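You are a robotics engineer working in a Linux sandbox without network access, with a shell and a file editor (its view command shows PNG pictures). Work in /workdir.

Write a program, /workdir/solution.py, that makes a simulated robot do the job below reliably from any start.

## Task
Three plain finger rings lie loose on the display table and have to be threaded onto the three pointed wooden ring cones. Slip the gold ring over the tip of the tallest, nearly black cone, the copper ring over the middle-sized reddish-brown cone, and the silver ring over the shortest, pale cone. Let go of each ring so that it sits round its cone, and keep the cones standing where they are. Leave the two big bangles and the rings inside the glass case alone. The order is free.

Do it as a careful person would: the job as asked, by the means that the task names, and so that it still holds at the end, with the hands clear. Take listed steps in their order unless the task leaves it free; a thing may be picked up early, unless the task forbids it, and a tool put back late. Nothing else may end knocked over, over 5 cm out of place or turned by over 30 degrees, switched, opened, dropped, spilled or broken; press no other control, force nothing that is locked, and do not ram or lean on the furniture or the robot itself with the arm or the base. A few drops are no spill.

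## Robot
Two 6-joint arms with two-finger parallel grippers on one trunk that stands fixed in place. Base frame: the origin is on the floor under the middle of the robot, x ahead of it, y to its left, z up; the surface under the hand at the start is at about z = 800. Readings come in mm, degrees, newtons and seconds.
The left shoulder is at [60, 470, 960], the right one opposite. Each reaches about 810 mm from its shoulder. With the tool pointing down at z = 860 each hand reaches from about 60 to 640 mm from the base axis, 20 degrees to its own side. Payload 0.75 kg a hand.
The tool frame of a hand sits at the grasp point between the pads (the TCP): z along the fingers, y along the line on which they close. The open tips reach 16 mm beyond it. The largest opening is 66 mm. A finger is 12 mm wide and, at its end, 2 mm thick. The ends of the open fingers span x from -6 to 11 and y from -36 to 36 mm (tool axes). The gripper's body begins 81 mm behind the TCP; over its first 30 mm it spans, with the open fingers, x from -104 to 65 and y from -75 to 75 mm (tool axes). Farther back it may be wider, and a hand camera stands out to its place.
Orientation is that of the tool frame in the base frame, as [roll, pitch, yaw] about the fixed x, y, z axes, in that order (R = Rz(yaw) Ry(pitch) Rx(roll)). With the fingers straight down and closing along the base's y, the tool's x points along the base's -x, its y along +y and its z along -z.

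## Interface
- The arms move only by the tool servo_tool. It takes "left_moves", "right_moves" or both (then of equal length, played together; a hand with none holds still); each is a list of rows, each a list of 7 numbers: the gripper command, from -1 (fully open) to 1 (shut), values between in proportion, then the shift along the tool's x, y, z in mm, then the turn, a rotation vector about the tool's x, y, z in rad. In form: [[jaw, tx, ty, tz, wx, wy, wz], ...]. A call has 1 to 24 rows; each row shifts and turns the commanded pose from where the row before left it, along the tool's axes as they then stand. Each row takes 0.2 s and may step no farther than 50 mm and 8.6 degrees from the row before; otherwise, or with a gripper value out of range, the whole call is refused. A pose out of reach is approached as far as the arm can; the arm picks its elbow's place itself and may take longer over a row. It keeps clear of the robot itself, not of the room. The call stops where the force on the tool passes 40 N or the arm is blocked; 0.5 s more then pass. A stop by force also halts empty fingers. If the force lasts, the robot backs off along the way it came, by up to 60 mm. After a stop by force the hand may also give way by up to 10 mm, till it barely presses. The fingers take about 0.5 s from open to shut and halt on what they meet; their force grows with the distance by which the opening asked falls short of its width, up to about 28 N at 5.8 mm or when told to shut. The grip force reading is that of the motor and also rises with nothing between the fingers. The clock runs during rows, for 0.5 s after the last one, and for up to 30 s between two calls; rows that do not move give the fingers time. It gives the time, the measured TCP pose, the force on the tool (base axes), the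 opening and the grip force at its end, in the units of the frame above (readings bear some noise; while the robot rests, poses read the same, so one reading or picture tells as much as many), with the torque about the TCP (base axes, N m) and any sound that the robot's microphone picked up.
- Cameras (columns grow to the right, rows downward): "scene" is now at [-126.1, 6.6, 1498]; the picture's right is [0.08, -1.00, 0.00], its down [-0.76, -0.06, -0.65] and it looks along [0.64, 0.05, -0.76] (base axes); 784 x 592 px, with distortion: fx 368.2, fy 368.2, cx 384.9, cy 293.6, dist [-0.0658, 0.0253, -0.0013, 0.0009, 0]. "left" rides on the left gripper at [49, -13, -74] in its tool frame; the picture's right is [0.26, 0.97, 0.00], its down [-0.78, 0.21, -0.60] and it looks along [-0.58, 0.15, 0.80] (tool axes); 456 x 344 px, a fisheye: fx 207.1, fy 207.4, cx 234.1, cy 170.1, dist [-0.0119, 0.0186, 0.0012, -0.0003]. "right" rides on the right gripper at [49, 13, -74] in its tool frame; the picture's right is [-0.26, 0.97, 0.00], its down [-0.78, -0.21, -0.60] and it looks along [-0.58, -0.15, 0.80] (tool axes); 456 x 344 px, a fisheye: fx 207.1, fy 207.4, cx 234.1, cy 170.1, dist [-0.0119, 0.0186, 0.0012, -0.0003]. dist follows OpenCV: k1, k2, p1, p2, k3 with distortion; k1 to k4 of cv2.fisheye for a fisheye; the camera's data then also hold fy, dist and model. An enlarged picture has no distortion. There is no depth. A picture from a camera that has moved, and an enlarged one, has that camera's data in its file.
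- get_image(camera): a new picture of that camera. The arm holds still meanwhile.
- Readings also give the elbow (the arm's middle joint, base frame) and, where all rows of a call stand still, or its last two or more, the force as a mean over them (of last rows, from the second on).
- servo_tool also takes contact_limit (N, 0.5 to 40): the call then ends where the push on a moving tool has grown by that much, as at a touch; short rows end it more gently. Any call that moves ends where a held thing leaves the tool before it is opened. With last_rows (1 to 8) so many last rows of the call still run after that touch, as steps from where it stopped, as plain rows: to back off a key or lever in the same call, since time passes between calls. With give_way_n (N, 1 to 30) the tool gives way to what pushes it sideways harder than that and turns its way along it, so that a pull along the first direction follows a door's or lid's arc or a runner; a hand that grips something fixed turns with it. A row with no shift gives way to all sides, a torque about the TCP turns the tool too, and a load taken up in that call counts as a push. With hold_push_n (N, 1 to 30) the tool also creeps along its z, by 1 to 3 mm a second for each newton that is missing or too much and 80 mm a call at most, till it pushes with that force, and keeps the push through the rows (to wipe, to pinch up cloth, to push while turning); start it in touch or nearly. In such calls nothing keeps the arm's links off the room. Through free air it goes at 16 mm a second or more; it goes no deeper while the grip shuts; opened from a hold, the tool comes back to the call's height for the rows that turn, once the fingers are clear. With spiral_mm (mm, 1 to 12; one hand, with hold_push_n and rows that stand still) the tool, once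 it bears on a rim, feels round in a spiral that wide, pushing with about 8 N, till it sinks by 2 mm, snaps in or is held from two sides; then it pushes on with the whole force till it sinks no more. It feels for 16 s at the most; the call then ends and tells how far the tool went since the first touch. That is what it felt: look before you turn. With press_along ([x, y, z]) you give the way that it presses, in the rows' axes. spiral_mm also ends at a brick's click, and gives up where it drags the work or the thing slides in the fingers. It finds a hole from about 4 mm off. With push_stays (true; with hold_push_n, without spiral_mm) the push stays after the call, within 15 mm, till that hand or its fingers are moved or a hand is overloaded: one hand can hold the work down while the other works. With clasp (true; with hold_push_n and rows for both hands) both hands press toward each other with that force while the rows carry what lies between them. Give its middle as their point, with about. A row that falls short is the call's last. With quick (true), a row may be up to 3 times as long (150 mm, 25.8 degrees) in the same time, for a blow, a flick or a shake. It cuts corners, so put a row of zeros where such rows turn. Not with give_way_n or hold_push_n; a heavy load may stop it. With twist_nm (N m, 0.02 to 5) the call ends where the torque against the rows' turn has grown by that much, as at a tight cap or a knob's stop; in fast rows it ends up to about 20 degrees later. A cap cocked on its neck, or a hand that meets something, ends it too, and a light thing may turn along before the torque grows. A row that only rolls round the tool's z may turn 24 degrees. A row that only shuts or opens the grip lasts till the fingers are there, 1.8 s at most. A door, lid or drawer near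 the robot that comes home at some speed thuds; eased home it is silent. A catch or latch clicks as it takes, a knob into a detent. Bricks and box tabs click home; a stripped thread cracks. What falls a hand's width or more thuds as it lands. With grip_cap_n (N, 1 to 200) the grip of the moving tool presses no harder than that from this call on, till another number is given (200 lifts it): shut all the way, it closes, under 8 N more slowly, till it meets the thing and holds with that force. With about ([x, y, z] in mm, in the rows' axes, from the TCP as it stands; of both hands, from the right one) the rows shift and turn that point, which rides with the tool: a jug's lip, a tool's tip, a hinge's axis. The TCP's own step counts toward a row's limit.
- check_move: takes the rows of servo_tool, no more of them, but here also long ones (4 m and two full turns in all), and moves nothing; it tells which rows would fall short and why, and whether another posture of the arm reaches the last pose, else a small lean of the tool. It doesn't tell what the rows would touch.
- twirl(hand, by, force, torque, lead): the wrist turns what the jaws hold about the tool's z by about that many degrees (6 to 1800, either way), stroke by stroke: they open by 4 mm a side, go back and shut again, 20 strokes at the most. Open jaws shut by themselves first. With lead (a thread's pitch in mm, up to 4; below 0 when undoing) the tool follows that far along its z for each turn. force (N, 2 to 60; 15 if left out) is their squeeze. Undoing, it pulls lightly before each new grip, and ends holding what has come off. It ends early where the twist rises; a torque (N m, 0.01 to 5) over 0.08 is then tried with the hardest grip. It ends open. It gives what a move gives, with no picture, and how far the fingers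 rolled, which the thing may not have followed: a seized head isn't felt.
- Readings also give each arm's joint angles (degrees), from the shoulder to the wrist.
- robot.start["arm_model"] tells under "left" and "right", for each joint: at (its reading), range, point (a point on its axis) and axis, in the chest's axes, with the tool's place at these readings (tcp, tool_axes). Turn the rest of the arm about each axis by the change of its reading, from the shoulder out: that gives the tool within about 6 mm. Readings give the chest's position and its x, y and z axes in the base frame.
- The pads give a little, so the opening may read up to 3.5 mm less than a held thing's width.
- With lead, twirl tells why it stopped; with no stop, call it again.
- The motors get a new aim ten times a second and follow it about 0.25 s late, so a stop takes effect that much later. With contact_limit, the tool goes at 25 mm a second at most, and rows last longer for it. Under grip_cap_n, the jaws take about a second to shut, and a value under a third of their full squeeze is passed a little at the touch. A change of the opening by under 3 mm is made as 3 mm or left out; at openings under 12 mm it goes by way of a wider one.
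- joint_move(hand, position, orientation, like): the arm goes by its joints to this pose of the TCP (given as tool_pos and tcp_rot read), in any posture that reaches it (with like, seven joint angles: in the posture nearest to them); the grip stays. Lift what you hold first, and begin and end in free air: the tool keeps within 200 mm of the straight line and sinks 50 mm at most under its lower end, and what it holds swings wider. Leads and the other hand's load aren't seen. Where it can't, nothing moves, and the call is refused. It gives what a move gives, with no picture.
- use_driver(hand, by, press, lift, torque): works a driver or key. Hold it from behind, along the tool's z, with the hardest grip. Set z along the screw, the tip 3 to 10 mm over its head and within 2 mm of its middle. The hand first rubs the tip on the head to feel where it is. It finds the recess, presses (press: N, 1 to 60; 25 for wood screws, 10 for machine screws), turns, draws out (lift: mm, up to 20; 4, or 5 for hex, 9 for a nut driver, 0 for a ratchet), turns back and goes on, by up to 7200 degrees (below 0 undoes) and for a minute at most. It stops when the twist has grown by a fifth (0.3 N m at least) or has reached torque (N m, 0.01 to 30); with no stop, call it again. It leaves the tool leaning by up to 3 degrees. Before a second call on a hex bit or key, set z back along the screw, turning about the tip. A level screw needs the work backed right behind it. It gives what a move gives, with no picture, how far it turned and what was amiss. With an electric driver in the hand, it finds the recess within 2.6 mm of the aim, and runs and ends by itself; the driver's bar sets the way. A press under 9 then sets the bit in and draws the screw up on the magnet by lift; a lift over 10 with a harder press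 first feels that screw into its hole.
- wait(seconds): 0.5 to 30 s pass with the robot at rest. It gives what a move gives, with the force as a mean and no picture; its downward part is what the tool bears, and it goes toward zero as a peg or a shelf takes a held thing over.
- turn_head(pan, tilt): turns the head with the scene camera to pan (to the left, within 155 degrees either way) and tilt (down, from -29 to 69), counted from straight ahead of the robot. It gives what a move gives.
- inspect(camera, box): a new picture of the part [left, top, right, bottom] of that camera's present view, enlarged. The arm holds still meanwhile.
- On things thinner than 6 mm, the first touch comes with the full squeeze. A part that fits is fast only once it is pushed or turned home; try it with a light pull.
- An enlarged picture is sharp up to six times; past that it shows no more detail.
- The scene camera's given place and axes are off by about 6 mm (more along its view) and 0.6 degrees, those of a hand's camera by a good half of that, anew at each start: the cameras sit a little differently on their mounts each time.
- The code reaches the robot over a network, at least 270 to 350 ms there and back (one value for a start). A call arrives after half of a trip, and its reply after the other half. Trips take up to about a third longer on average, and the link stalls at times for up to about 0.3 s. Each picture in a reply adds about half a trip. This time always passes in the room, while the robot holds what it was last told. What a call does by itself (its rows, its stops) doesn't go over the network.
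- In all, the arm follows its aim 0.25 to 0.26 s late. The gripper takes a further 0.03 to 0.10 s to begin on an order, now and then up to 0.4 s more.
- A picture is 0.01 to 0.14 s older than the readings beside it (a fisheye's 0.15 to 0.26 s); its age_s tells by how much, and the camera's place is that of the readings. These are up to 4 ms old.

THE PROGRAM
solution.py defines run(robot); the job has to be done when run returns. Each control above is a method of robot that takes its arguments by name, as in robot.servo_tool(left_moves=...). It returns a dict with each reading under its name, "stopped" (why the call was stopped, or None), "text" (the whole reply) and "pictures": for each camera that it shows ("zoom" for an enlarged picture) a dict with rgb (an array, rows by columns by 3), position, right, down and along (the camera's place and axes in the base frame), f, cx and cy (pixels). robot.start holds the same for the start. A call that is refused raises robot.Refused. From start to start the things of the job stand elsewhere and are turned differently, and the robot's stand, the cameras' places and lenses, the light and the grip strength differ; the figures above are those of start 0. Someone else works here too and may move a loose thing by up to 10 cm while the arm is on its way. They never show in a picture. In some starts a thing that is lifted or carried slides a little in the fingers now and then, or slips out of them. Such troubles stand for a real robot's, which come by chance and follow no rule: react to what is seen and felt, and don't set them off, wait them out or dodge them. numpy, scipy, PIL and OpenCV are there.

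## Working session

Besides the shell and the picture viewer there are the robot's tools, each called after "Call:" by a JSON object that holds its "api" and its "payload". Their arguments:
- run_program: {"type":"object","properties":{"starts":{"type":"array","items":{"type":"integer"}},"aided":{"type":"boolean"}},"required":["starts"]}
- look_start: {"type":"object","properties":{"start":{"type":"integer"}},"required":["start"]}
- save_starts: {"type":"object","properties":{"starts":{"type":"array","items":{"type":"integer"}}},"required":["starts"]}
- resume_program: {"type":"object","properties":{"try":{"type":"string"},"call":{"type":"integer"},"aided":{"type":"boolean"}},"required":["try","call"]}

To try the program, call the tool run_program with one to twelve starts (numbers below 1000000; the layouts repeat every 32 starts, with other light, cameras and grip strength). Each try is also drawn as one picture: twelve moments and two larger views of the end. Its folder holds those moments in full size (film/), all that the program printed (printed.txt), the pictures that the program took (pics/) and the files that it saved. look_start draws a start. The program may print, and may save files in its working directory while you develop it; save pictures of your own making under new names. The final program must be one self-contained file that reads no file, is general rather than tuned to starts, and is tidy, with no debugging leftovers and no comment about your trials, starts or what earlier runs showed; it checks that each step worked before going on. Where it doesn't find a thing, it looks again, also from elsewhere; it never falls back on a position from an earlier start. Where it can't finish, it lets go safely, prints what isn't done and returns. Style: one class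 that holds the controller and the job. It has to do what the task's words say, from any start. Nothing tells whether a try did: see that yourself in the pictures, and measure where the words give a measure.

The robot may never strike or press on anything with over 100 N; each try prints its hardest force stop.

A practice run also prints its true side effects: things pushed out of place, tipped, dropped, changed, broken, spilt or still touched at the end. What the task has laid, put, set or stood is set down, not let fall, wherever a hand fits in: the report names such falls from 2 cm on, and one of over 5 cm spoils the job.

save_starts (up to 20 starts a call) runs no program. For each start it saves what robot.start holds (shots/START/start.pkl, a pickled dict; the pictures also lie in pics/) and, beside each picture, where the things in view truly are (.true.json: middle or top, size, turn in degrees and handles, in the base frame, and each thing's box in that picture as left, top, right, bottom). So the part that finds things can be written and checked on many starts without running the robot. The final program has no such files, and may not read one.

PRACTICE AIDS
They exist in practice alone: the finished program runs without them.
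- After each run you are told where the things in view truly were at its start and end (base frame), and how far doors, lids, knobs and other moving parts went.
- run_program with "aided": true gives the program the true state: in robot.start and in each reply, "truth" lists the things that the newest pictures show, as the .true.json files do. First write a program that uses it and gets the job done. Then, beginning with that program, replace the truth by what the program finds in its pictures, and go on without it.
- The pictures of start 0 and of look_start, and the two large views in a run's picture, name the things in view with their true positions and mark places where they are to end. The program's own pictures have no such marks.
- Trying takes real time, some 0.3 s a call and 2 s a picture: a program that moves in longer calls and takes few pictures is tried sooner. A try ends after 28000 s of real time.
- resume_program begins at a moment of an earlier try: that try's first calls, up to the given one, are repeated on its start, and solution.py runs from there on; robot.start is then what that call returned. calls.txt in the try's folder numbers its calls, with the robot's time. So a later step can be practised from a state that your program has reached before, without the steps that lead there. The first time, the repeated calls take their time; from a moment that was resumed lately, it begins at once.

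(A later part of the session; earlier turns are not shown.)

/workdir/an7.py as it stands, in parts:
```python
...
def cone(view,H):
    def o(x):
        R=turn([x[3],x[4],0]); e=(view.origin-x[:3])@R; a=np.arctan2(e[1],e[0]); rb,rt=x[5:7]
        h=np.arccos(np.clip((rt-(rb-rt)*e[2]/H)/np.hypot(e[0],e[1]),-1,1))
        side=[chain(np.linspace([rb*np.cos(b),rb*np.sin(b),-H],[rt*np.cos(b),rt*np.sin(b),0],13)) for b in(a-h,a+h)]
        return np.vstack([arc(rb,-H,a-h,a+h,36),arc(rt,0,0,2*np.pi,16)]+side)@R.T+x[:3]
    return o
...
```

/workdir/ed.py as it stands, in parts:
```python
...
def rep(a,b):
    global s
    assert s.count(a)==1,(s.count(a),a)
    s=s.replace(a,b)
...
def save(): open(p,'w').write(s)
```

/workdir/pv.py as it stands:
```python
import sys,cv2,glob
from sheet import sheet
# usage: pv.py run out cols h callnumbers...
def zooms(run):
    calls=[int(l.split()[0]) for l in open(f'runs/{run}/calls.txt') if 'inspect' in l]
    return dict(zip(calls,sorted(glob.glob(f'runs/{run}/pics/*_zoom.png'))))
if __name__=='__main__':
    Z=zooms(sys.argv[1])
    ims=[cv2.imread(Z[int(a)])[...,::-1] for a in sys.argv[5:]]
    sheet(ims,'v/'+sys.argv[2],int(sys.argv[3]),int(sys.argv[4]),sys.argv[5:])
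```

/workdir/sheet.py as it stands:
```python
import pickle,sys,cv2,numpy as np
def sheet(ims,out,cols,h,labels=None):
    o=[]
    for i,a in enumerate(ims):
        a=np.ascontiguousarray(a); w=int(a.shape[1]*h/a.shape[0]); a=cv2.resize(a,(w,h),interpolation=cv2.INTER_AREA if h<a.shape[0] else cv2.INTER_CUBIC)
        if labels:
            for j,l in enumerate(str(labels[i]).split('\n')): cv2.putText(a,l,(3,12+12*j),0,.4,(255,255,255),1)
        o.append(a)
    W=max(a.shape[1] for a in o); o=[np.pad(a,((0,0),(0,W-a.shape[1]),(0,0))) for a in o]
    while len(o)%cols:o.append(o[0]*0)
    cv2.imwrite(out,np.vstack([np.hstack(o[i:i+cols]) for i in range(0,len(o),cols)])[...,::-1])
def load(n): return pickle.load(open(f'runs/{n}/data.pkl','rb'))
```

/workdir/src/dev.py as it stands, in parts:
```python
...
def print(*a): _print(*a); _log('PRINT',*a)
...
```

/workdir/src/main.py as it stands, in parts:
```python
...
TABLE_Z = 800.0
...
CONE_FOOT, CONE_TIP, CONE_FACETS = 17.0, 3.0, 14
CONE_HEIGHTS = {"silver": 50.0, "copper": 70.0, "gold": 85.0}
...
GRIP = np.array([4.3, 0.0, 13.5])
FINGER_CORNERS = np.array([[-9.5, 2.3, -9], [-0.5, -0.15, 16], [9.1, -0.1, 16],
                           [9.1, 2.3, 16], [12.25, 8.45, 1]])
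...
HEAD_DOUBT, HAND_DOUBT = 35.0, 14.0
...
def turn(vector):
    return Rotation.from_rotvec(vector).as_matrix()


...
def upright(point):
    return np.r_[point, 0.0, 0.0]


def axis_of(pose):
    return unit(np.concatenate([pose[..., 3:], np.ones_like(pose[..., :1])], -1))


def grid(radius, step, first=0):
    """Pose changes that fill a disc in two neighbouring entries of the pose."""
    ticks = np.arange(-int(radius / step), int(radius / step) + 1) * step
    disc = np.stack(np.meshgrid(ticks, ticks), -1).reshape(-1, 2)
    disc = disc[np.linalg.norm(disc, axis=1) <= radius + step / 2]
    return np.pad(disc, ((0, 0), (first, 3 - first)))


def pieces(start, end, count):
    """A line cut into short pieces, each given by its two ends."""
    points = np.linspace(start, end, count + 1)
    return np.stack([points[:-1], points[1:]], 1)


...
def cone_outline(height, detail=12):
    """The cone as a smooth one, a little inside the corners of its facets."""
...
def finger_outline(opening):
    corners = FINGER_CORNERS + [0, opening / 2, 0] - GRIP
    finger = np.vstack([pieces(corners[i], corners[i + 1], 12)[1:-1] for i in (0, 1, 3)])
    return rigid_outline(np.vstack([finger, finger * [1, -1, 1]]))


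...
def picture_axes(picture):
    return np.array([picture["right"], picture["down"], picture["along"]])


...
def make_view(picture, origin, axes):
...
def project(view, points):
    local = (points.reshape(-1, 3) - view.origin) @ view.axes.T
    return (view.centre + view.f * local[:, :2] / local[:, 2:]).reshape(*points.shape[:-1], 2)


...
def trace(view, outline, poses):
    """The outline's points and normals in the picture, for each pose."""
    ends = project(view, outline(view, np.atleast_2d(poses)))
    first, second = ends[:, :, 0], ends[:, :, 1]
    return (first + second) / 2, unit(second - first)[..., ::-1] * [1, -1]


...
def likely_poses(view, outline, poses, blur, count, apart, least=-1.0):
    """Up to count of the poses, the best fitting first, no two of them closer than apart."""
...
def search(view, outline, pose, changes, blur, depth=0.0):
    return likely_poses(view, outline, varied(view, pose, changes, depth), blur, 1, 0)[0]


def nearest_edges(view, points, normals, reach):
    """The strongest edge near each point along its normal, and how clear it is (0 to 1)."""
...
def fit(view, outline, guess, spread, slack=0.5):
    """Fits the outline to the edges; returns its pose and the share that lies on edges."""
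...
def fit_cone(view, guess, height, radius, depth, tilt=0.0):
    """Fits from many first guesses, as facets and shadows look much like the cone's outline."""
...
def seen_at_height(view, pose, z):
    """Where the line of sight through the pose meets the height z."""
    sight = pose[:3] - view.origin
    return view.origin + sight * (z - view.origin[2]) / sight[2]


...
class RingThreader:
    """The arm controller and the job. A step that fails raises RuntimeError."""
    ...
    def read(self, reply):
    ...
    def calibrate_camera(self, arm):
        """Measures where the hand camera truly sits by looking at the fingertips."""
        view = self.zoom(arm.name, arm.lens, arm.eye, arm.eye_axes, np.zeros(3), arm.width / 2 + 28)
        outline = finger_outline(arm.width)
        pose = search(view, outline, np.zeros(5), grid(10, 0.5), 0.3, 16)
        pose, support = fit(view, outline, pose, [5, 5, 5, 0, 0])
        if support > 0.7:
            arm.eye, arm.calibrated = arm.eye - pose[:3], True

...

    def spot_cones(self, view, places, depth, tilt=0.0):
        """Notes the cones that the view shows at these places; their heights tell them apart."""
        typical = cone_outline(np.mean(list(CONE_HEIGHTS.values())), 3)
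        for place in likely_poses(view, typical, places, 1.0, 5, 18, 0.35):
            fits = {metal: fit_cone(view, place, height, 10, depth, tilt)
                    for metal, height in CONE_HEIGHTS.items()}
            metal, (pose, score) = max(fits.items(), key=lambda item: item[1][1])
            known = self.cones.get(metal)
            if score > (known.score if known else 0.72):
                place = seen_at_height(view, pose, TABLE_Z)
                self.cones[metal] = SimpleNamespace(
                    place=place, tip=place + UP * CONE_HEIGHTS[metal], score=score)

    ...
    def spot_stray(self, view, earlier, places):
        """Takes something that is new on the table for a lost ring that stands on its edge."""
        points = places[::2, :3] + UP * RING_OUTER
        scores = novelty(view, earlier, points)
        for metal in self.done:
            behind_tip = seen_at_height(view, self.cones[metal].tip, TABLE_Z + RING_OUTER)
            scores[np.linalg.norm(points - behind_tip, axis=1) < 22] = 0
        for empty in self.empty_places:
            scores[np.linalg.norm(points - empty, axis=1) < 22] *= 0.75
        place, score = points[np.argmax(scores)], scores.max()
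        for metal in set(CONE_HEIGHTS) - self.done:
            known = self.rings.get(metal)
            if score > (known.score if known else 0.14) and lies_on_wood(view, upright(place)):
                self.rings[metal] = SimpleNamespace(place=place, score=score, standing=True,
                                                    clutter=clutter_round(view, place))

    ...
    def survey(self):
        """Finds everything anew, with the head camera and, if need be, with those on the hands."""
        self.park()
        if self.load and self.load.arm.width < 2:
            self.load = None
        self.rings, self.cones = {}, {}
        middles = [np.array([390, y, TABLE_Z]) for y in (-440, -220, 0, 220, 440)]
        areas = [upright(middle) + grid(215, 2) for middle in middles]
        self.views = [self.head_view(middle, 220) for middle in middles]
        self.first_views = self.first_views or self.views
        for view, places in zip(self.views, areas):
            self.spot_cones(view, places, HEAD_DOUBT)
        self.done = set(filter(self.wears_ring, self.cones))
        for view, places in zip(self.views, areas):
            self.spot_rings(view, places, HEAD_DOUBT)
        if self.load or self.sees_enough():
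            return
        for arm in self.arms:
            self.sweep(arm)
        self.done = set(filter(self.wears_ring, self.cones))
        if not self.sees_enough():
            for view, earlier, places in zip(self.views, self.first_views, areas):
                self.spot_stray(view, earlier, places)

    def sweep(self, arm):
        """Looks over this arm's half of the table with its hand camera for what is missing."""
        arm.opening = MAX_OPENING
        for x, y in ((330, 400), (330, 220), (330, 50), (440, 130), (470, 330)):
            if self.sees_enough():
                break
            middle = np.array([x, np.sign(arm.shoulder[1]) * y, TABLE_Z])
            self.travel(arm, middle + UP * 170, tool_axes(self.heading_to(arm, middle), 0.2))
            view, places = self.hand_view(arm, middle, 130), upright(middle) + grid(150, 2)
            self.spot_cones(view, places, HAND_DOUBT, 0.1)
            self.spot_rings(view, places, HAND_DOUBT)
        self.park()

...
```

View /workdir/v/c140b.png

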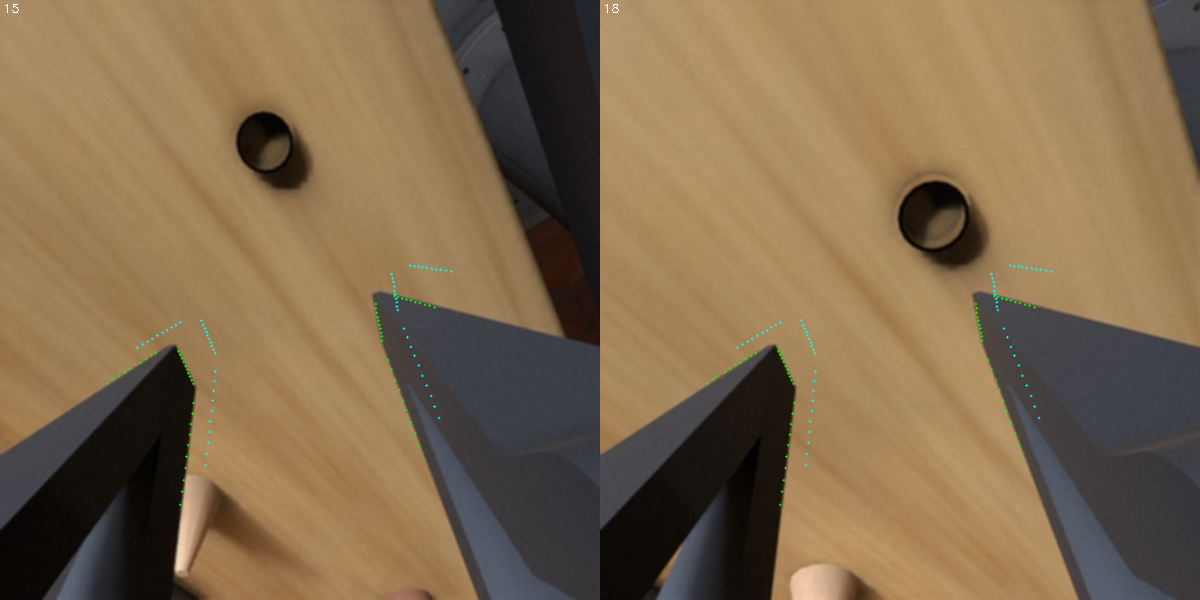

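```bash
cd /workdir && cat > t21.py <<'E'
import sys,pickle,json,cv2,numpy as np
sys.path.insert(0,'src')
from main import *
from pv import zooms
from scipy.optimize import least_squares
st=pickle.load(open('shots/140/start.pkl','rb'))
T=RingThreader(SimpleNamespace(start=st))
Z=zooms('035_start140')
def parts(op):
    corners = FINGER_CORNERS + [0, op / 2, 0] - GRIP
    finger = np.vstack([pieces(corners[i], corners[i + 1], 12)[1:-1] for i in (0, 1, 3)])
    return np.vstack([finger, finger * [1, -1, 1]])
for c,a in ((15,1),(36,1),(53,0)):
    arm=T.arms[a]
    pic=json.load(open(Z[c][:-3]+'json')); pic['rgb']=cv2.imread(Z[c])[...,::-1]
    view=make_view(pic,arm.eye,arm.eye_axes)
    for op in (34,35,36,37,38,39):
        o=finger_outline(op)
        p0=search(view,o,np.zeros(5),grid(10,0.5),0.3,16)
        p,s=fit(view,o,p0,[5,5,5,0,0])
        q,t=fit(view,o,p0,[5,5,5,0.01,0.01])
        print(c,op,p.round(1),round(s,2),'| tilt',q[:3].round(1),np.degrees(q[3:]).round(1),round(t,2),'slack1',round(fit(view,o,p0,[5,5,5,0,0],1.0)[1],2))
    o=finger_outline(36);p,s=fit(view,o,search(view,o,np.zeros(5),grid(10,0.5),0.3,16),[5,5,5,0,0])
    pts,n=trace(view,o,p); e,cl=nearest_edges(view,pts[0],n[0],5)
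    for name,mask in (('t',[1,1,1,0,0,0,0]),('t+r',[1,1,1,1,1,1,0]),('t+w',[1,1,1,0,0,0,1]),('all',[1]*7)):
        def res(x):
            x=x*mask
            P=project(view,parts(36+x[6]).mean(1)@turn(x[3:6]).T+x[:3])
            return ((P-e)*n[0]).sum(1)*cl
        r=least_squares(res,np.r_[p[:3],0,0,0,0],loss='soft_l1',f_scale=0.5)
        print('  ',name,r.x[:3].round(1),np.degrees(r.x[3:6]).round(2),r.x[6].round(2),'rms',np.sqrt(np.mean(r.fun**2)).round(2))
E
python3 t21.py; grep -h -i "calib" runs/0[23]*/log.txt | head -5; cat src/dev.py | head -80
```

```text
15 34 [  1.   -3.1 -11.5  -0.   -0. ] 0.63 | tilt [  0.5  -3.2 -10.8] [ 0.1 -0.9] 0.83 slack1 0.98
15 35 [-0.1 -3.5 -9.1  0.  -0. ] 0.67 | tilt [-0.5 -3.7 -8.5] [-0.  -0.8] 1.0 slack1 1.0
15 36 [-1.6 -4.  -6.8  0.  -0. ] 0.67 | tilt [-1.7 -4.2 -6. ] [-0.  -0.9] 1.0 slack1 0.98
15 37 [-2.9 -4.5 -4.1  0.  -0. ] 0.8 | tilt [-2.9 -4.6 -3.4] [ 0.1 -1. ] 1.0 slack1 0.93
15 38 [-4.1 -5.1 -1.5  0.  -0. ] 0.65 | tilt [-4.1 -5.1 -0.9] [ 0.1 -1. ] 1.0 slack1 0.85
15 39 [-5.8 -5.5  3.3 -0.  -0. ] 0.75 | tilt [-5.2 -5.6  1.4] [ 0.  -0.9] 0.85 slack1 0.84
   t [-1.6 -4.  -6.5] [0. 0. 0.] 0.0 rms 0.75
   t+r [-1.6 -4.2 -6.1] [ 0.63 -0.09 -0.36] 0.0 rms 0.17
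   t+w [-0.6 -3.7 -8.4] [-229.82    0.      0.  ] -0.75 rms 0.73
   all [-2.5 -4.5 -4.3] [ 0.67  0.03 -0.39] 0.7 rms 0.11
36 34 [  1.   -3.1 -11.5  -0.   -0. ] 0.63 | tilt [  0.5  -3.2 -10.8] [ 0.1 -0.9] 0.83 slack1 0.98
36 35 [-0.2 -3.5 -9.1  0.  -0. ] 0.68 | tilt [-0.5 -3.7 -8.5] [-0.1 -0.8] 1.0 slack1 1.0
36 36 [-1.6 -4.  -6.8  0.  -0. ] 0.67 | tilt [-1.7 -4.2 -6. ] [ 0.  -0.9] 1.0 slack1 1.0
36 37 [-2.9 -4.5 -4.1  0.  -0. ] 0.77 | tilt [-2.9 -4.6 -3.4] [ 0.1 -1. ] 1.0 slack1 0.93
36 38 [-4.1 -5.1 -1.5  0.  -0. ] 0.67 | tilt [-4.1 -5.1 -0.9] [ 0.1 -1. ] 1.0 slack1 0.87
36 39 [-5.8 -5.5  3.4 -0.  -0. ] 0.75 | tilt [-5.2 -5.6  1.4] [ 0.  -0.9] 0.83 slack1 0.83
   t [-1.6 -4.  -6.4] [0. 0. 0.] 0.0 rms 0.76
   t+r [-1.7 -4.2 -6. ] [ 0.67 -0.04 -0.35] 0.0 rms 0.16
   t+w [-0.5 -3.6 -8.7] [-0.22  0.    0.  ] -0.89 rms 0.74
   all [-2.3 -4.5 -4.7] [ 0.71  0.05 -0.37] 0.54 rms 0.13
53 34 [-0.2  0.2  0.5  0.  -0. ] 0.88 | tilt [-0.1  0.2  0.5] [ 0.  -0.2] 0.92 slack1 0.98
53 35 [-1.4  0.6  3.3 -0.  -0. ] 0.98 | tilt [-1.4  0.6  3.3] [-0.1 -0.2] 1.0 slack1 0.98
53 36 [-2.6  1.1  6.1 -0.  -0. ] 0.98 | tilt [-2.6  1.   5.9] [-0.1 -0.2] 0.98 slack1 0.98
53 37 [-3.8  1.5  8.9  0.  -0. ] 0.97 | tilt [-3.8  1.5  8.8] [ 0.  -0.2] 0.93 slack1 0.98
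53 38 [-5.   1.9 11.7  0.  -0. ] 0.87 | tilt [-5.   1.9 11.6] [ 0.1 -0.2] 0.87 slack1 0.98
53 39 [-6.2  2.4 14.3  0.  -0. ] 0.82 | tilt [-6.1  2.4 14.3] [-0.  -0.2] 0.83 slack1 0.98
   t [-2.6  1.1  6.1] [0. 0. 0.] 0.0 rms 0.45
   t+r [-2.6  1.   6.1] [ 0.01  0.01 -0.17] 0.0 rms 0.41
   t+w [-2.2  0.9  5.2] [0. 0. 0.] -0.31 rms 0.44
   all [-1.9  0.8  4.4] [ 0.02 -0.1  -0.19] -0.6 rms 0.39
   fit 8 calibrate_camera calibrate_camera [ 0.6 -0.5 -4.2] [-0. -0.] 1.00
   fit 41 calibrate_camera calibrate_camera [ 0.5 -1.1  0.3] [ 0. -0.] 1.00
   fit 8 calibrate_camera calibrate_camera [-1.2 -3.7 -2.8] [-0. -0.] 1.00
   fit 38 calibrate_camera calibrate_camera [0.  3.1 0. ] [-0. -0.] 1.00
   fit 8 calibrate_camera calibrate_camera [ 0.6 -3.5 -2.9] [-0. -0.] 1.00


# ---- development wrapper ----
import pickle as _pk, sys as _sys, time as _time
np.set_printoptions(precision=1,suppress=True,linewidth=200)
_LOG=[];_FITS=[];_VIEWS=[];_MOVES=[]
def _log(*a): _LOG.append(' '.join(str(x) for x in a))
_print=print
def print(*a): _print(*a); _log('PRINT',*a)
_mv=make_view
def make_view(picture,origin,axes):
    v=_mv(picture,origin,axes); v.id=len(_VIEWS)
    f=_sys._getframe(1); names=[]
    while f: names.append(f.f_code.co_name); f=f.f_back
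    _VIEWS.append(dict(pic={k:picture[k] for k in('f','cx','cy')},png=cv2.imencode('.png',picture['rgb'])[1],origin=origin,axes=axes,by=[n for n in names if n not in('w','zoom','hand_view','head_view')][:2])); return v
_fit=fit
def fit(view,outline,guess,spread,slack=.5):
    p,s=_fit(view,outline,guess,spread,slack)
    if _sys._getframe(1).f_code.co_name=='fit_cone' or _sys._getframe(2).f_code.co_name=='fit_cone': return p,s
    if slack<.5:
        if _FITS[-1]['by']=='facets':
            if _FITS[-1]['sup']>=s: return p,s
            _FITS.pop()
        _FITS.append(dict(view=view.id,pose=p,sup=s,uv=trace(view,outline,p)[0][0],by='facets')); return p,s
    _FITS.append(dict(view=view.id,pose=p,sup=s,uv=trace(view,outline,p)[0][0],by=_sys._getframe(1).f_code.co_name))
    if _VIEWS[view.id]['by'][0] not in('survey','sweep') or s>.45: _log('   fit',view.id,_VIEWS[view.id]['by'][0],_FITS[-1]['by'],p[:3],np.degrees(p[3:]),'%.2f'%s)
    return p,s
def _wrapf(name,keep=False):
    f=globals()[name]
    def w(*a,**k):
        if keep: _VIEWS[a[0].id].setdefault('calls',[]).append((name,a[1:],k))
        r=f(*a,**k)
        if name=='fit_cone':
            _FITS.append(dict(view=a[0].id,pose=r[0],sup=r[1],uv=trace(a[0],cone_outline(a[2]),r[0])[0][0],by='fit_cone'))
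            if r[1]>.45 or _VIEWS[a[0].id]['by'][0] not in('survey','sweep'): _log('   fit',a[0].id,_VIEWS[a[0].id]['by'][0],'fit_cone',a[2],r[0][:3],np.degrees(r[0][3:]),'%.2f'%r[1])
        if not keep and (name!='ring_tint' or _FITS[-1]['sup']>.5): _log('   ',name,a[0].id,np.round(np.array(r,float),2).tolist())
        return r
    globals()[name]=w
_wrapf('ring_tint');_wrapf('fit_cone',True);_wrapf('fit_ring',True)
def _wrap(name,after):
    f=getattr(RingThreader,name,None)
    if f is None: return
    def w(s,*a,**k):
        r=f(s,*a,**k); after(s,r,*a,**k); return r
    setattr(RingThreader,name,w)
_R={}
def _rd(s,r,reply):
    _R['r']=reply
    x=[l for l in reply['text'].split('\n') if not l.startswith(('left_','right_','t:','chest','head','left joints','right joints'))]
    if x: _log('TEXT',reply['t'],x)
_wrap('read',_rd)
def _mvlog(tag):
    def g(s,r,arm,goal,*a,**k):
        by=_sys._getframe(2).f_code.co_name; _MOVES.append((tag,by,a[1:],arm.grip-goal))
        _log(' ',_R['r']['t'],tag,by,arm.name[0],goal,'err',arm.grip-goal,'F',np.array(_R['r'][arm.name+'_wrist_force']).round(),'w',arm.width)
    return g
_wrap('glide',_mvlog('glide'));_wrap('nudge',_mvlog('nudge'));_wrap('hop',_mvlog('hop'))
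_wrap('set_opening',lambda s,r,arm,o:_log('  opening',o,arm.width,_R['r'][arm.name+'_finger_force'],arm.grip))
_wrap('plan',lambda s,r,m:_log('PLAN',m,r[0].name,'lean %.0f'%np.degrees(r[1]),'twist %.0f'%np.degrees(np.arctan2(-r[2][0,1],r[2][1,1])-s.heading_to(r[0],s.rings[m].place)),'clutter',len(s.rings[m].clutter),'RELAY'*int(r[3])))
_wrap('survey',lambda s,r,*a,**k:_log('SURVEY',sorted(s.done),*[f'{t}{m[0]} {x.place[:2]} {x.score:.2f}' for t,D in(('R',s.rings),('C',s.cones)) for m,x in D.items()]))
_wrap('sight_ring',lambda s,r,arm,*a:_log('   ring-grip',(r[0][:3]-arm.grip)@arm.axes))
_wrap('sight_cone',lambda s,r,arm,*a:_log('   CONE',len(_VIEWS)-1,r[0][:3],np.degrees(r[0][3:]),'%.2f'%_FITS[-1]['sup'],'off',r[1],'held',s.load.top,np.degrees(arm.axes@s.load.axis)[:2]))
_wrap('let_go',lambda s,r:_log('LETGO'))
_wrap('level_by',lambda s,r,arm,*a:_log('   level',np.degrees(arm.tilt),r,'rel',r-arm.grip))
def run(robot):
    t=_time.process_time()
    try: RingThreader(robot).run()
    finally:
        _log('cpu',_time.process_time()-t)
        open('log.txt','w').write('\n'.join(_LOG)+'\n'); _pk.dump(dict(fits=_FITS,views=_VIEWS,moves=_MOVES),open('data.pkl','wb'))
_gl=glitter
def glitter(view,P):
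    g=_gl(view,P); p=P[np.argmax(g)]; _FITS.append(dict(view=view.id,pose=upright(p),sup=g.max(),uv=project(view,p+grid(2,.5)[:,:3]),by='standing')); _log('   STANDING',view.id,p,'%.2f'%g.max()); return g
```

```bash
cd /workdir && cat > t22.py <<'E'
import sys,pickle,glob,cv2,numpy as np
sys.path.insert(0,'src')
from main import *
from multiprocessing import Pool
def one(f):
    try: D=pickle.load(open(f,'rb'))
    except Exception: return []
    out=[]
    if not isinstance(D,dict): return out
    for v in D.get('views',[]):
        if not isinstance(v,dict) or 'png' not in v or v.get('by',[''])[0]!='calibrate_camera': continue
        pic=dict(v['pic'],rgb=cv2.imdecode(v['png'],1)); view=make_view(pic,v['origin'],v['axes'])
        o=finger_outline(36); p0=search(view,o,np.zeros(5),grid(10,0.5),0.3,16)
        p,s=fit(view,o,p0,[5,5,5,0,0]); q,t=fit(view,o,p0,[5,5,5,.01,.01],0.8)
        wrong=max((lambda r:r[1] if np.linalg.norm(r[0][:3]-q[:3])>2 else 0)(fit(view,o,p0+upright(d),[5,5,5,.01,.01],0.8)) for d in np.random.RandomState(0).randn(40,3)*4)
        out.append([s,t,*(q-p)[:3],*np.degrees(q[3:]),wrong,*q[:3]])
    return out
if __name__=='__main__':
    A=np.array(sum(Pool(4).map(one,sorted(glob.glob('runs/*/data.pkl'))),[]))
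    np.set_printoptions(precision=2,suppress=True,linewidth=160)
    print(len(A)); print(np.percentile(A,[0,2,10,50,90,98,100],axis=0))
E
python3 t22.py
cat > t23.py <<'E'
import json,cv2
from pv import zooms
from sheet import sheet
Z=zooms('035_start140'); J={c:json.load(open(p[:-3]+'json')) for c,p in Z.items()}
cs=sorted(Z); last=[a for a,b in zip(cs,cs[1:]) if J[a]['position'][2]<1300 and J[b]['position'][2]>1300 and J[a]['f']>330 and a>170]
print([(c,J[c]['f']) for c in last])
sheet([cv2.imread(Z[c])[...,::-1] for c in last],'v/c140c.png',6,170,[str(c) for c in last])
E
python3 t23.py
```

```text
103
[[ 0.8   0.96 -0.12 -0.09 -0.29 -0.22 -0.78  0.52 -6.98 -6.38 -9.94]
 [ 0.83  0.97 -0.1  -0.05 -0.23 -0.2  -0.58  0.57 -6.68 -5.67 -8.5 ]
 [ 0.88  0.98 -0.04 -0.03 -0.12 -0.15 -0.37  0.62 -5.11 -4.19 -4.76]
 [ 1.    1.    0.   -0.    0.   -0.03 -0.03  0.69 -0.94 -0.48  0.72]
 [ 1.    1.    0.04  0.03  0.13  0.07  0.4   0.79  3.74  2.3   7.86]
 [ 1.    1.    0.1   0.06  0.33  0.13  0.6   0.84  6.65  3.06 10.54]
 [ 1.    1.    0.13  0.07  0.4   0.22  0.74  0.86  8.84  4.92 12.05]]
[(200, 936.7), (234, 926.2), (306, 648.6), (346, 616.6), (384, 591.5), (422, 610.6), (460, 569.2), (498, 518.2), (543, 845.7), (599, 695.5)]
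```

View /workdir/v/c140c.png

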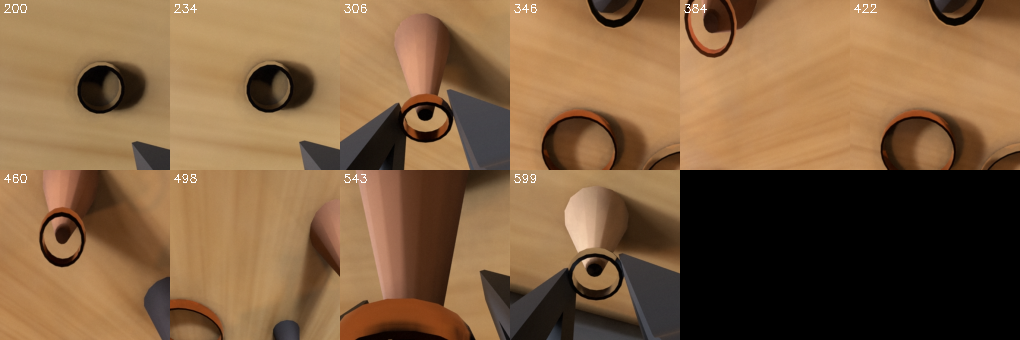

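```bash
cd /workdir && cat > t24.py <<'E'
import sys,pickle,json,cv2,numpy as np
sys.path.insert(0,'src')
from main import *
from pv import zooms
np.set_printoptions(precision=1,suppress=True)
st=pickle.load(open('shots/140/start.pkl','rb'))
T=RingThreader(SimpleNamespace(start=st))
Z=zooms('035_start140')
H=json.load(open('runs/035_start140/pics/002_scene.json'))
def V(c):
    pic=json.load(open(Z[c][:-3]+'json')); pic['rgb']=cv2.imread(Z[c])[...,::-1]
    return make_view(pic,np.array(pic['position']),picture_axes(pic))
print([(c,round(json.load(open(Z[c][:-3]+'json'))['position'][2])) for c in Z if 306<c<=346])
first=[V(c) for c in range(6,11)]
cs=[c for c in Z if c>306]
now=[V(c) for c in cs[:5]]
middles=[np.array([390,y,TABLE_Z]) for y in(-440,-220,0,220,440)]
areas=[upright(m)+grid(215,2) for m in middles]
for v,p in zip(now,areas): T.spot_cones(v,p,HEAD_DOUBT)
def show():
    print({m:(c.place,round(c.score,2)) for m,c in T.cones.items()})
    T.done={'gold','copper'}; T.rings={'silver':SimpleNamespace(score=0,place=None)}
    for v,e,p in zip(now,first,areas): T.spot_stray(v,e,p)
    print(' stray',T.rings['silver'].place,round(T.rings['silver'].score,3))
show()
hand=[c for c in cs if c<346 and V(c).origin[2]<1300]
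ms=[np.array([x,s*y,TABLE_Z]) for s in(1,-1) for x,y in((330,400),(330,220),(330,50),(440,130),(470,330))]
for c,m in zip(hand,ms): T.spot_cones(V(c),upright(m)+grid(150,2),HAND_DOUBT,0.1)
show()
E
python3 t24.py
cat > t25.py <<'E'
import glob,re,numpy as np
mv=[];off=[]
for f in sorted(glob.glob('runs/*/log.txt')):
    prev={};cur=None
    for l in open(f):
        if l.startswith('SURVEY'):
            R={m:np.array(p.split(),float) for m,p in re.findall(r'R(\w) \[([^\]]*)\]',l)}
            for m in R:
                if m in prev and np.linalg.norm(R[m][:2]-prev[m][:2])>3 and not gripped: mv.append(round(np.linalg.norm(R[m][:2]-prev[m][:2])))
            prev=R;gripped=False
        if l.startswith('PLAN'): cur=l.split()[1][0]
        if l.startswith('   level') and cur in prev:
            g=re.findall(r'\[([^\]]*)\]',l)
            off.append((round(np.linalg.norm(np.array(g[1].split(),float)[:2]-prev[cur][:2])),f.split('/')[1])); cur=None
        if l.startswith('  opening 0'): gripped=True
print(sorted(mv)); print(len(off),np.percentile([o[0] for o in off],[10,50,90,97]),sorted(off)[-8:])
E
python3 t25.py
```

```text
[(311, 1491), (312, 1491), (313, 1491), (314, 1491), (315, 1491), (316, 1491), (317, 1491), (318, 1491), (320, 1049), (322, 1045), (324, 1047), (326, 1045), (328, 1040), (331, 1048), (333, 1048), (335, 1044), (337, 1051), (339, 1043), (341, 1491), (342, 1491), (343, 1491), (346, 998)]
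{'copper': (array([364.2, -18.3, 800. ]), np.float32(0.95)), 'silver': (array([ 413.5, -198. ,  800. ]), np.float32(0.95)), 'gold': (array([368.1,  89. , 800. ]), np.float32(0.97))}
 stray [434.  -24.  809.8] 0.12
{'copper': (array([356.3,  86.5, 800. ]), np.float32(0.98)), 'silver': (array([ 413.5, -198. ,  800. ]), np.float32(0.95)), 'gold': (array([360. , -18.3, 800. ]), np.float32(1.0))}
 stray [432.   96.  809.8] 0.222
[8, 8, 19, 27, 51, 51, 51, 52, 57, 58, 59, 59, 62, 63, 68, 69, 73, 76, 79, 83, 87, 93, 99, 99, 100, 298, 300]
185 [ 3.  9. 17. 21.] [(20, '018_start22'), (21, '018_start22'), (21, '020_start30'), (21, '031_start114'), (21, '032_start114'), (23, '019_start15'), (24, '018_start11'), (26, '018_start11')]
```

```bash
cd /workdir && cat > t26.py <<'E'
import glob,re,numpy as np
E=[];stage=[];C=[]
vec=lambda l:np.array(re.findall(r'\[([^\]]*)\]',l)[0].split(),float)
for f in sorted(glob.glob('runs/*/log.txt')):
    st=None;n=0;want=False
    for l in open(f):
        if l.startswith('PLAN'): st=0;n=0
        if ' glide travel ' in l: g=vec(l); want=True
        if 'ring-grip' in l: n+=1
        if st==0 and n==1 and ' glide reach ' in l: E.append(np.linalg.norm((vec(l)-g)[:2])); st=None; want=False
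        if 'CONE' in l and want: C.append(np.linalg.norm((vec(l)-g)[:2])); want=False
        if 'ring is not where' in l: stage.append(n)
print(len(E),np.percentile(E,[50,75,90,95,98,100]).round(1),stage)
print(len(C),np.percentile(C,[50,75,90,95,98,100]).round(1))
E
python3 t26.py; cat ed.py
```

```text
224 [ 6.7 13.2 16.8 19.6 25.2 30.6] [2, 1, 0, 0, 0, 0, 0, 0, 0, 2, 2, 2, 2, 2, 2, 2, 1, 2, 2, 1, 2, 1, 2, 2, 2, 2, 2, 2, 2, 0, 0]
160 [ 2.9  4.2  6.2  7.8 10.7 24.8]
import re
p='src/main.py'; s=open(p).read()
def rep(a,b):
    global s
    assert s.count(a)==1,(s.count(a),a)
    s=s.replace(a,b)
def between(a,b,new):
    global s
    i=s.index(a); j=s.index(b,i); s=s[:i]+new+s[j:]
def save(): open(p,'w').write(s)
```

```bash
cd /workdir && cat > e30.py <<'E'
from ed import *
rep('''        pose, support = fit(view, outline, pose, [5, 5, 5, 0, 0])
        if support > 0.7:
''','''        pose, support = fit(view, outline, pose, [5, 5, 5, 0.01, 0.01], 0.8)
        if support > 0.78:
''')
rep('''    def spot_cones(self, view, places, depth, tilt=0.0):
        """Notes the cones that the view shows at these places; their heights tell them apart."""
        typical = cone_outline(np.mean(list(CONE_HEIGHTS.values())), 3)
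        for place in likely_poses(view, typical, places, 1.0, 5, 18, 0.35):
            fits = {metal: fit_cone(view, place, height, 10, depth, tilt)
                    for metal, height in CONE_HEIGHTS.items()}
            metal, (pose, score) = max(fits.items(), key=lambda item: item[1][1])
            known = self.cones.get(metal)
            if score > (known.score if known else 0.72):
                place = seen_at_height(view, pose, TABLE_Z)
''','''    def spot_cones(self, view, places, metals, depth, tilt=0.0):
        """Notes these metals' cones where the view shows them; their heights tell them apart."""
        typical = cone_outline(np.mean([CONE_HEIGHTS[metal] for metal in metals]), 3)
        others = [cone.place for metal, cone in self.cones.items() if metal not in metals]
        for guess in likely_poses(view, typical, places, 1.0, 5, 18, 0.35):
            fits = {metal: fit_cone(view, guess, CONE_HEIGHTS[metal], 10, depth, tilt)
                    for metal in metals}
            metal, (pose, score) = max(fits.items(), key=lambda item: item[1][1])
            known, place = self.cones.get(metal), seen_at_height(view, pose, TABLE_Z)
            taken = any(np.linalg.norm(place - other) < 2 * CONE_FOOT for other in others)
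            if score > (known.score if known else 0.72) and not taken:
''')
rep('''            self.spot_cones(view, places, HEAD_DOUBT)
''','''            self.spot_cones(view, places, CONE_HEIGHTS, HEAD_DOUBT)
''')
rep('''            self.spot_cones(view, places, HAND_DOUBT, 0.1)
''','''            # From so steep a view heights are unsure, so the cones found so far keep their names.
            missing = [metal for metal in CONE_HEIGHTS if metal not in self.cones]
            if missing:
                self.spot_cones(view, places, missing, HAND_DOUBT, 0.1)
''')
rep('''points - behind_tip, axis=1) < 22] = 0''','''points - behind_tip, axis=1) < 25] = 0''')
save()
E
python3 e30.py && awk 'length>100{print FILENAME": "FNR}' src/main.py
python3 - <<'E'
s=open('/workdir/t24.py').read()
s=s.replace('T.spot_cones(v,p,HEAD_DOUBT)','T.spot_cones(v,p,CONE_HEIGHTS,HEAD_DOUBT)')
s=s[:s.index('for c,m in zip(hand,ms)')].replace("print([(c,round","#")
s+='''
full=dict(T.cones)
for gone in CONE_HEIGHTS:
    for c,m in zip(hand,ms):
        T.cones={k:v for k,v in full.items() if k!=gone}
        T.spot_cones(V(c),upright(m)+grid(150,2),[gone],HAND_DOUBT,0.1)
        if gone in T.cones: print(gone,c,T.cones[gone].place,round(float(T.cones[gone].score),2))
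'''
open('/workdir/t27.py','w').write(s)
E
python3 t27.py
```

```text
{'copper': (array([364.2, -18.3, 800. ]), np.float32(0.95)), 'silver': (array([ 413.5, -198. ,  800. ]), np.float32(0.95)), 'gold': (array([368.1,  89. , 800. ]), np.float32(0.97))}
 stray [438.  -20.  809.8] 0.055
silver 333 [ 425.5 -213.8  800. ] 0.93
silver 337 [ 424.4 -219.9  800. ] 0.92
copper 324 [359.7 -17.8 800. ] 0.96
copper 335 [378.2 -33.  800. ] 0.96
gold 322 [370.7  87.4 800. ] 0.74
gold 324 [356.4  86.6 800. ] 0.98
gold 326 [364.6  79.5 800. ] 0.94
gold 335 [376.7  70.1 800. ] 0.98
```

```bash
cd /workdir && cat > t28.py <<'E'
import sys,pickle,glob,cv2,numpy as np,collections
sys.path.insert(0,'src')
from main import *
from multiprocessing import Pool
def one(f):
    cv2.setNumThreads(1)
    D=pickle.load(open(f,'rb')); out=[]
    for i,v in enumerate(D['views']):
        by=v['by'][0]; F=[x for x in D['fits'] if x['view']==i]
        cone=[x['sup'] for x in F if x['by']=='fit_cone']; ring=[x['sup'] for x in F if x['by']=='<genexpr>']
        if by in('sight_cone','wears_ring') and cone: out.append((by+' cone',max(cone),f,i))
        if by in('sight_cone','wears_ring','sight_ring','thread') and ring: out.append((by+' ring',max(ring),f,i))
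    return out
if __name__=='__main__':
    fs=[f for f in sorted(glob.glob('runs/*/data.pkl')) if int(f[5:8]) in (18,19,20,23,33)]
    R=collections.defaultdict(list)
    for k,s,f,i in sum(Pool(4).map(one,fs),[]): R[k].append((round(float(s),2),f[5:-9],i))
    for k,v in R.items():
        print(k,len(v),np.histogram([x[0] for x in v],np.arange(.3,1.051,.05))[0])
    print('bins from .30 by .05'); print(sorted(R['sight_cone cone'])[:14])
E
python3 t28.py; cat sv.py
```

```text
wears_ring cone 561 [  0   0   0   0   0   0   0   0   0   3  29 127 242 160   0]
sight_cone cone 637 [  0   0   0   0   0   1   5   8  13  56 147 147 175  78   7]
wears_ring ring 270 [  0   0   0   0   0   0   0   0   0   0   2   8  83 162  15]
sight_ring ring 366 [  0   0   0   0   0   0   0   2   1   1   3  21  44 223  64]
thread ring 62 [ 0  0  0  0  0  0  0  0  0  0  0  1 27 34  0]
sight_cone ring 318 [  0   0   0   0   0   0   0   0   0   0   0   1  97 210  10]
bins from .30 by .05
[(0.58, '018_start8', 37), (0.61, '018_start8', 36), (0.62, '018_start8', 35), (0.63, '018_start10', 67), (0.63, '018_start8', 48), (0.63, '018_start8', 50), (0.65, '018_start10', 68), (0.66, '018_start6', 62), (0.66, '018_start8', 49), (0.67, '018_start11', 36), (0.67, '020_start33', 16), (0.68, '020_start30', 27), (0.69, '018_start6', 27), (0.69, '018_start6', 29)]
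import sys,cv2,numpy as np
from sheet import *
# usage: sv.py run out cols h ids... (id+ = no overlay)
d=load(sys.argv[1]); ims=[];L=[]
for a in sys.argv[5:]:
    i=int(a.rstrip('+')); v=d['views'][i]; im=cv2.imdecode(v['png'],1).copy(); l=f"{i} {v['by'][0]}"
    if not a.endswith('+'):
        for f in d['fits']:
            if f['view']==i and f['by']!='<listcomp>' and not (f['by']=='fit_cone' and sys.argv[1][:3]=='018') and (f['sup']>.45 or v['by'][0]!='survey'):
                for u in f['uv']: cv2.circle(im,(int(u[0]*16),int(u[1]*16)),16,(0,255,0),-1,cv2.LINE_AA,4)
                l+=' %.2f'%f['sup']
    ims.append(im);L.append(l)
sheet(ims,'v/'+sys.argv[2],int(sys.argv[3]),int(sys.argv[4]),L)
```

```bash
cd /workdir && cat > t29.py <<'E'
import os; os.environ['OMP_NUM_THREADS']=os.environ['OPENBLAS_NUM_THREADS']='1'
import sys,pickle,glob,cv2,numpy as np
sys.path.insert(0,'src')
from main import *
from multiprocessing import Pool
def one(f):
    cv2.setNumThreads(1)
    D=pickle.load(open(f,'rb')); out=[]; rs=np.random.RandomState(1)
    for i,v in enumerate(D['views']):
        if v['by'][0]!='sight_cone': continue
        c=[x for x in v.get('calls',[]) if x[0]=='fit_cone']
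        if not c: continue
        g,h,r,d,t=c[0][1]
        view=make_view(dict(v['pic'],rgb=cv2.imdecode(v['png'],1)),v['origin'],v['axes'])
        p,s=fit_cone(view,g,h,r,d,t)
        a=rs.uniform(0,6.28); q,w=fit_cone(view,upright(p[:3]+(r+rs.uniform(12,25))*np.array([np.cos(a),np.sin(a),0])),h,r,d,t)
        tip=lambda p:p[:3]+axis_of(p)*h
        out.append((s,w,np.linalg.norm(tip(q)-tip(p)),r,h,f[5:-9],i))
    return out
if __name__=='__main__':
    fs=[f for f in sorted(glob.glob('runs/*/data.pkl')) if int(f[5:8]) in (18,19,20,23,33)]
    R=sum(Pool(4).map(one,fs,1),[]); A=np.array([r[:5] for r in R]); b=np.arange(.2,1.051,.05)
    print(b.round(2)); print('true ',np.histogram(A[:,0],b)[0]); print('false',np.histogram(A[A[:,2]>3,1],b)[0])
    for r in sorted(R)[:10]: print(round(float(r[0]),2),r[3:])
E
timeout 560 python3 t29.py
```

```text
[0.2  0.25 0.3  0.35 0.4  0.45 0.5  0.55 0.6  0.65 0.7  0.75 0.8  0.85
 0.9  0.95 1.   1.05]
true  [  0   0   0   0   0   0   0   0   0   2   7  52 149 192 156  71   8]
false [108  99  86  56  34  17  11  29  13  11   3   2   0   0   0   0   0]
0.67 (10, 50.0, '020_start33', 16)
0.68 (10, 70.0, '020_start30', 27)
0.71 (10, 50.0, '018_start8', 16)
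0.72 (30, 50.0, '018_start6', 62)
0.74 (5, 50.0, '018_start8', 19)
0.74 (10, 70.0, '018_start10', 67)
0.74 (10, 50.0, '023_start115', 16)
0.75 (10, 50.0, '019_start14', 17)
0.75 (10, 50.0, '018_start8', 17)
0.76 (10, 50.0, '018_start6', 64)
```

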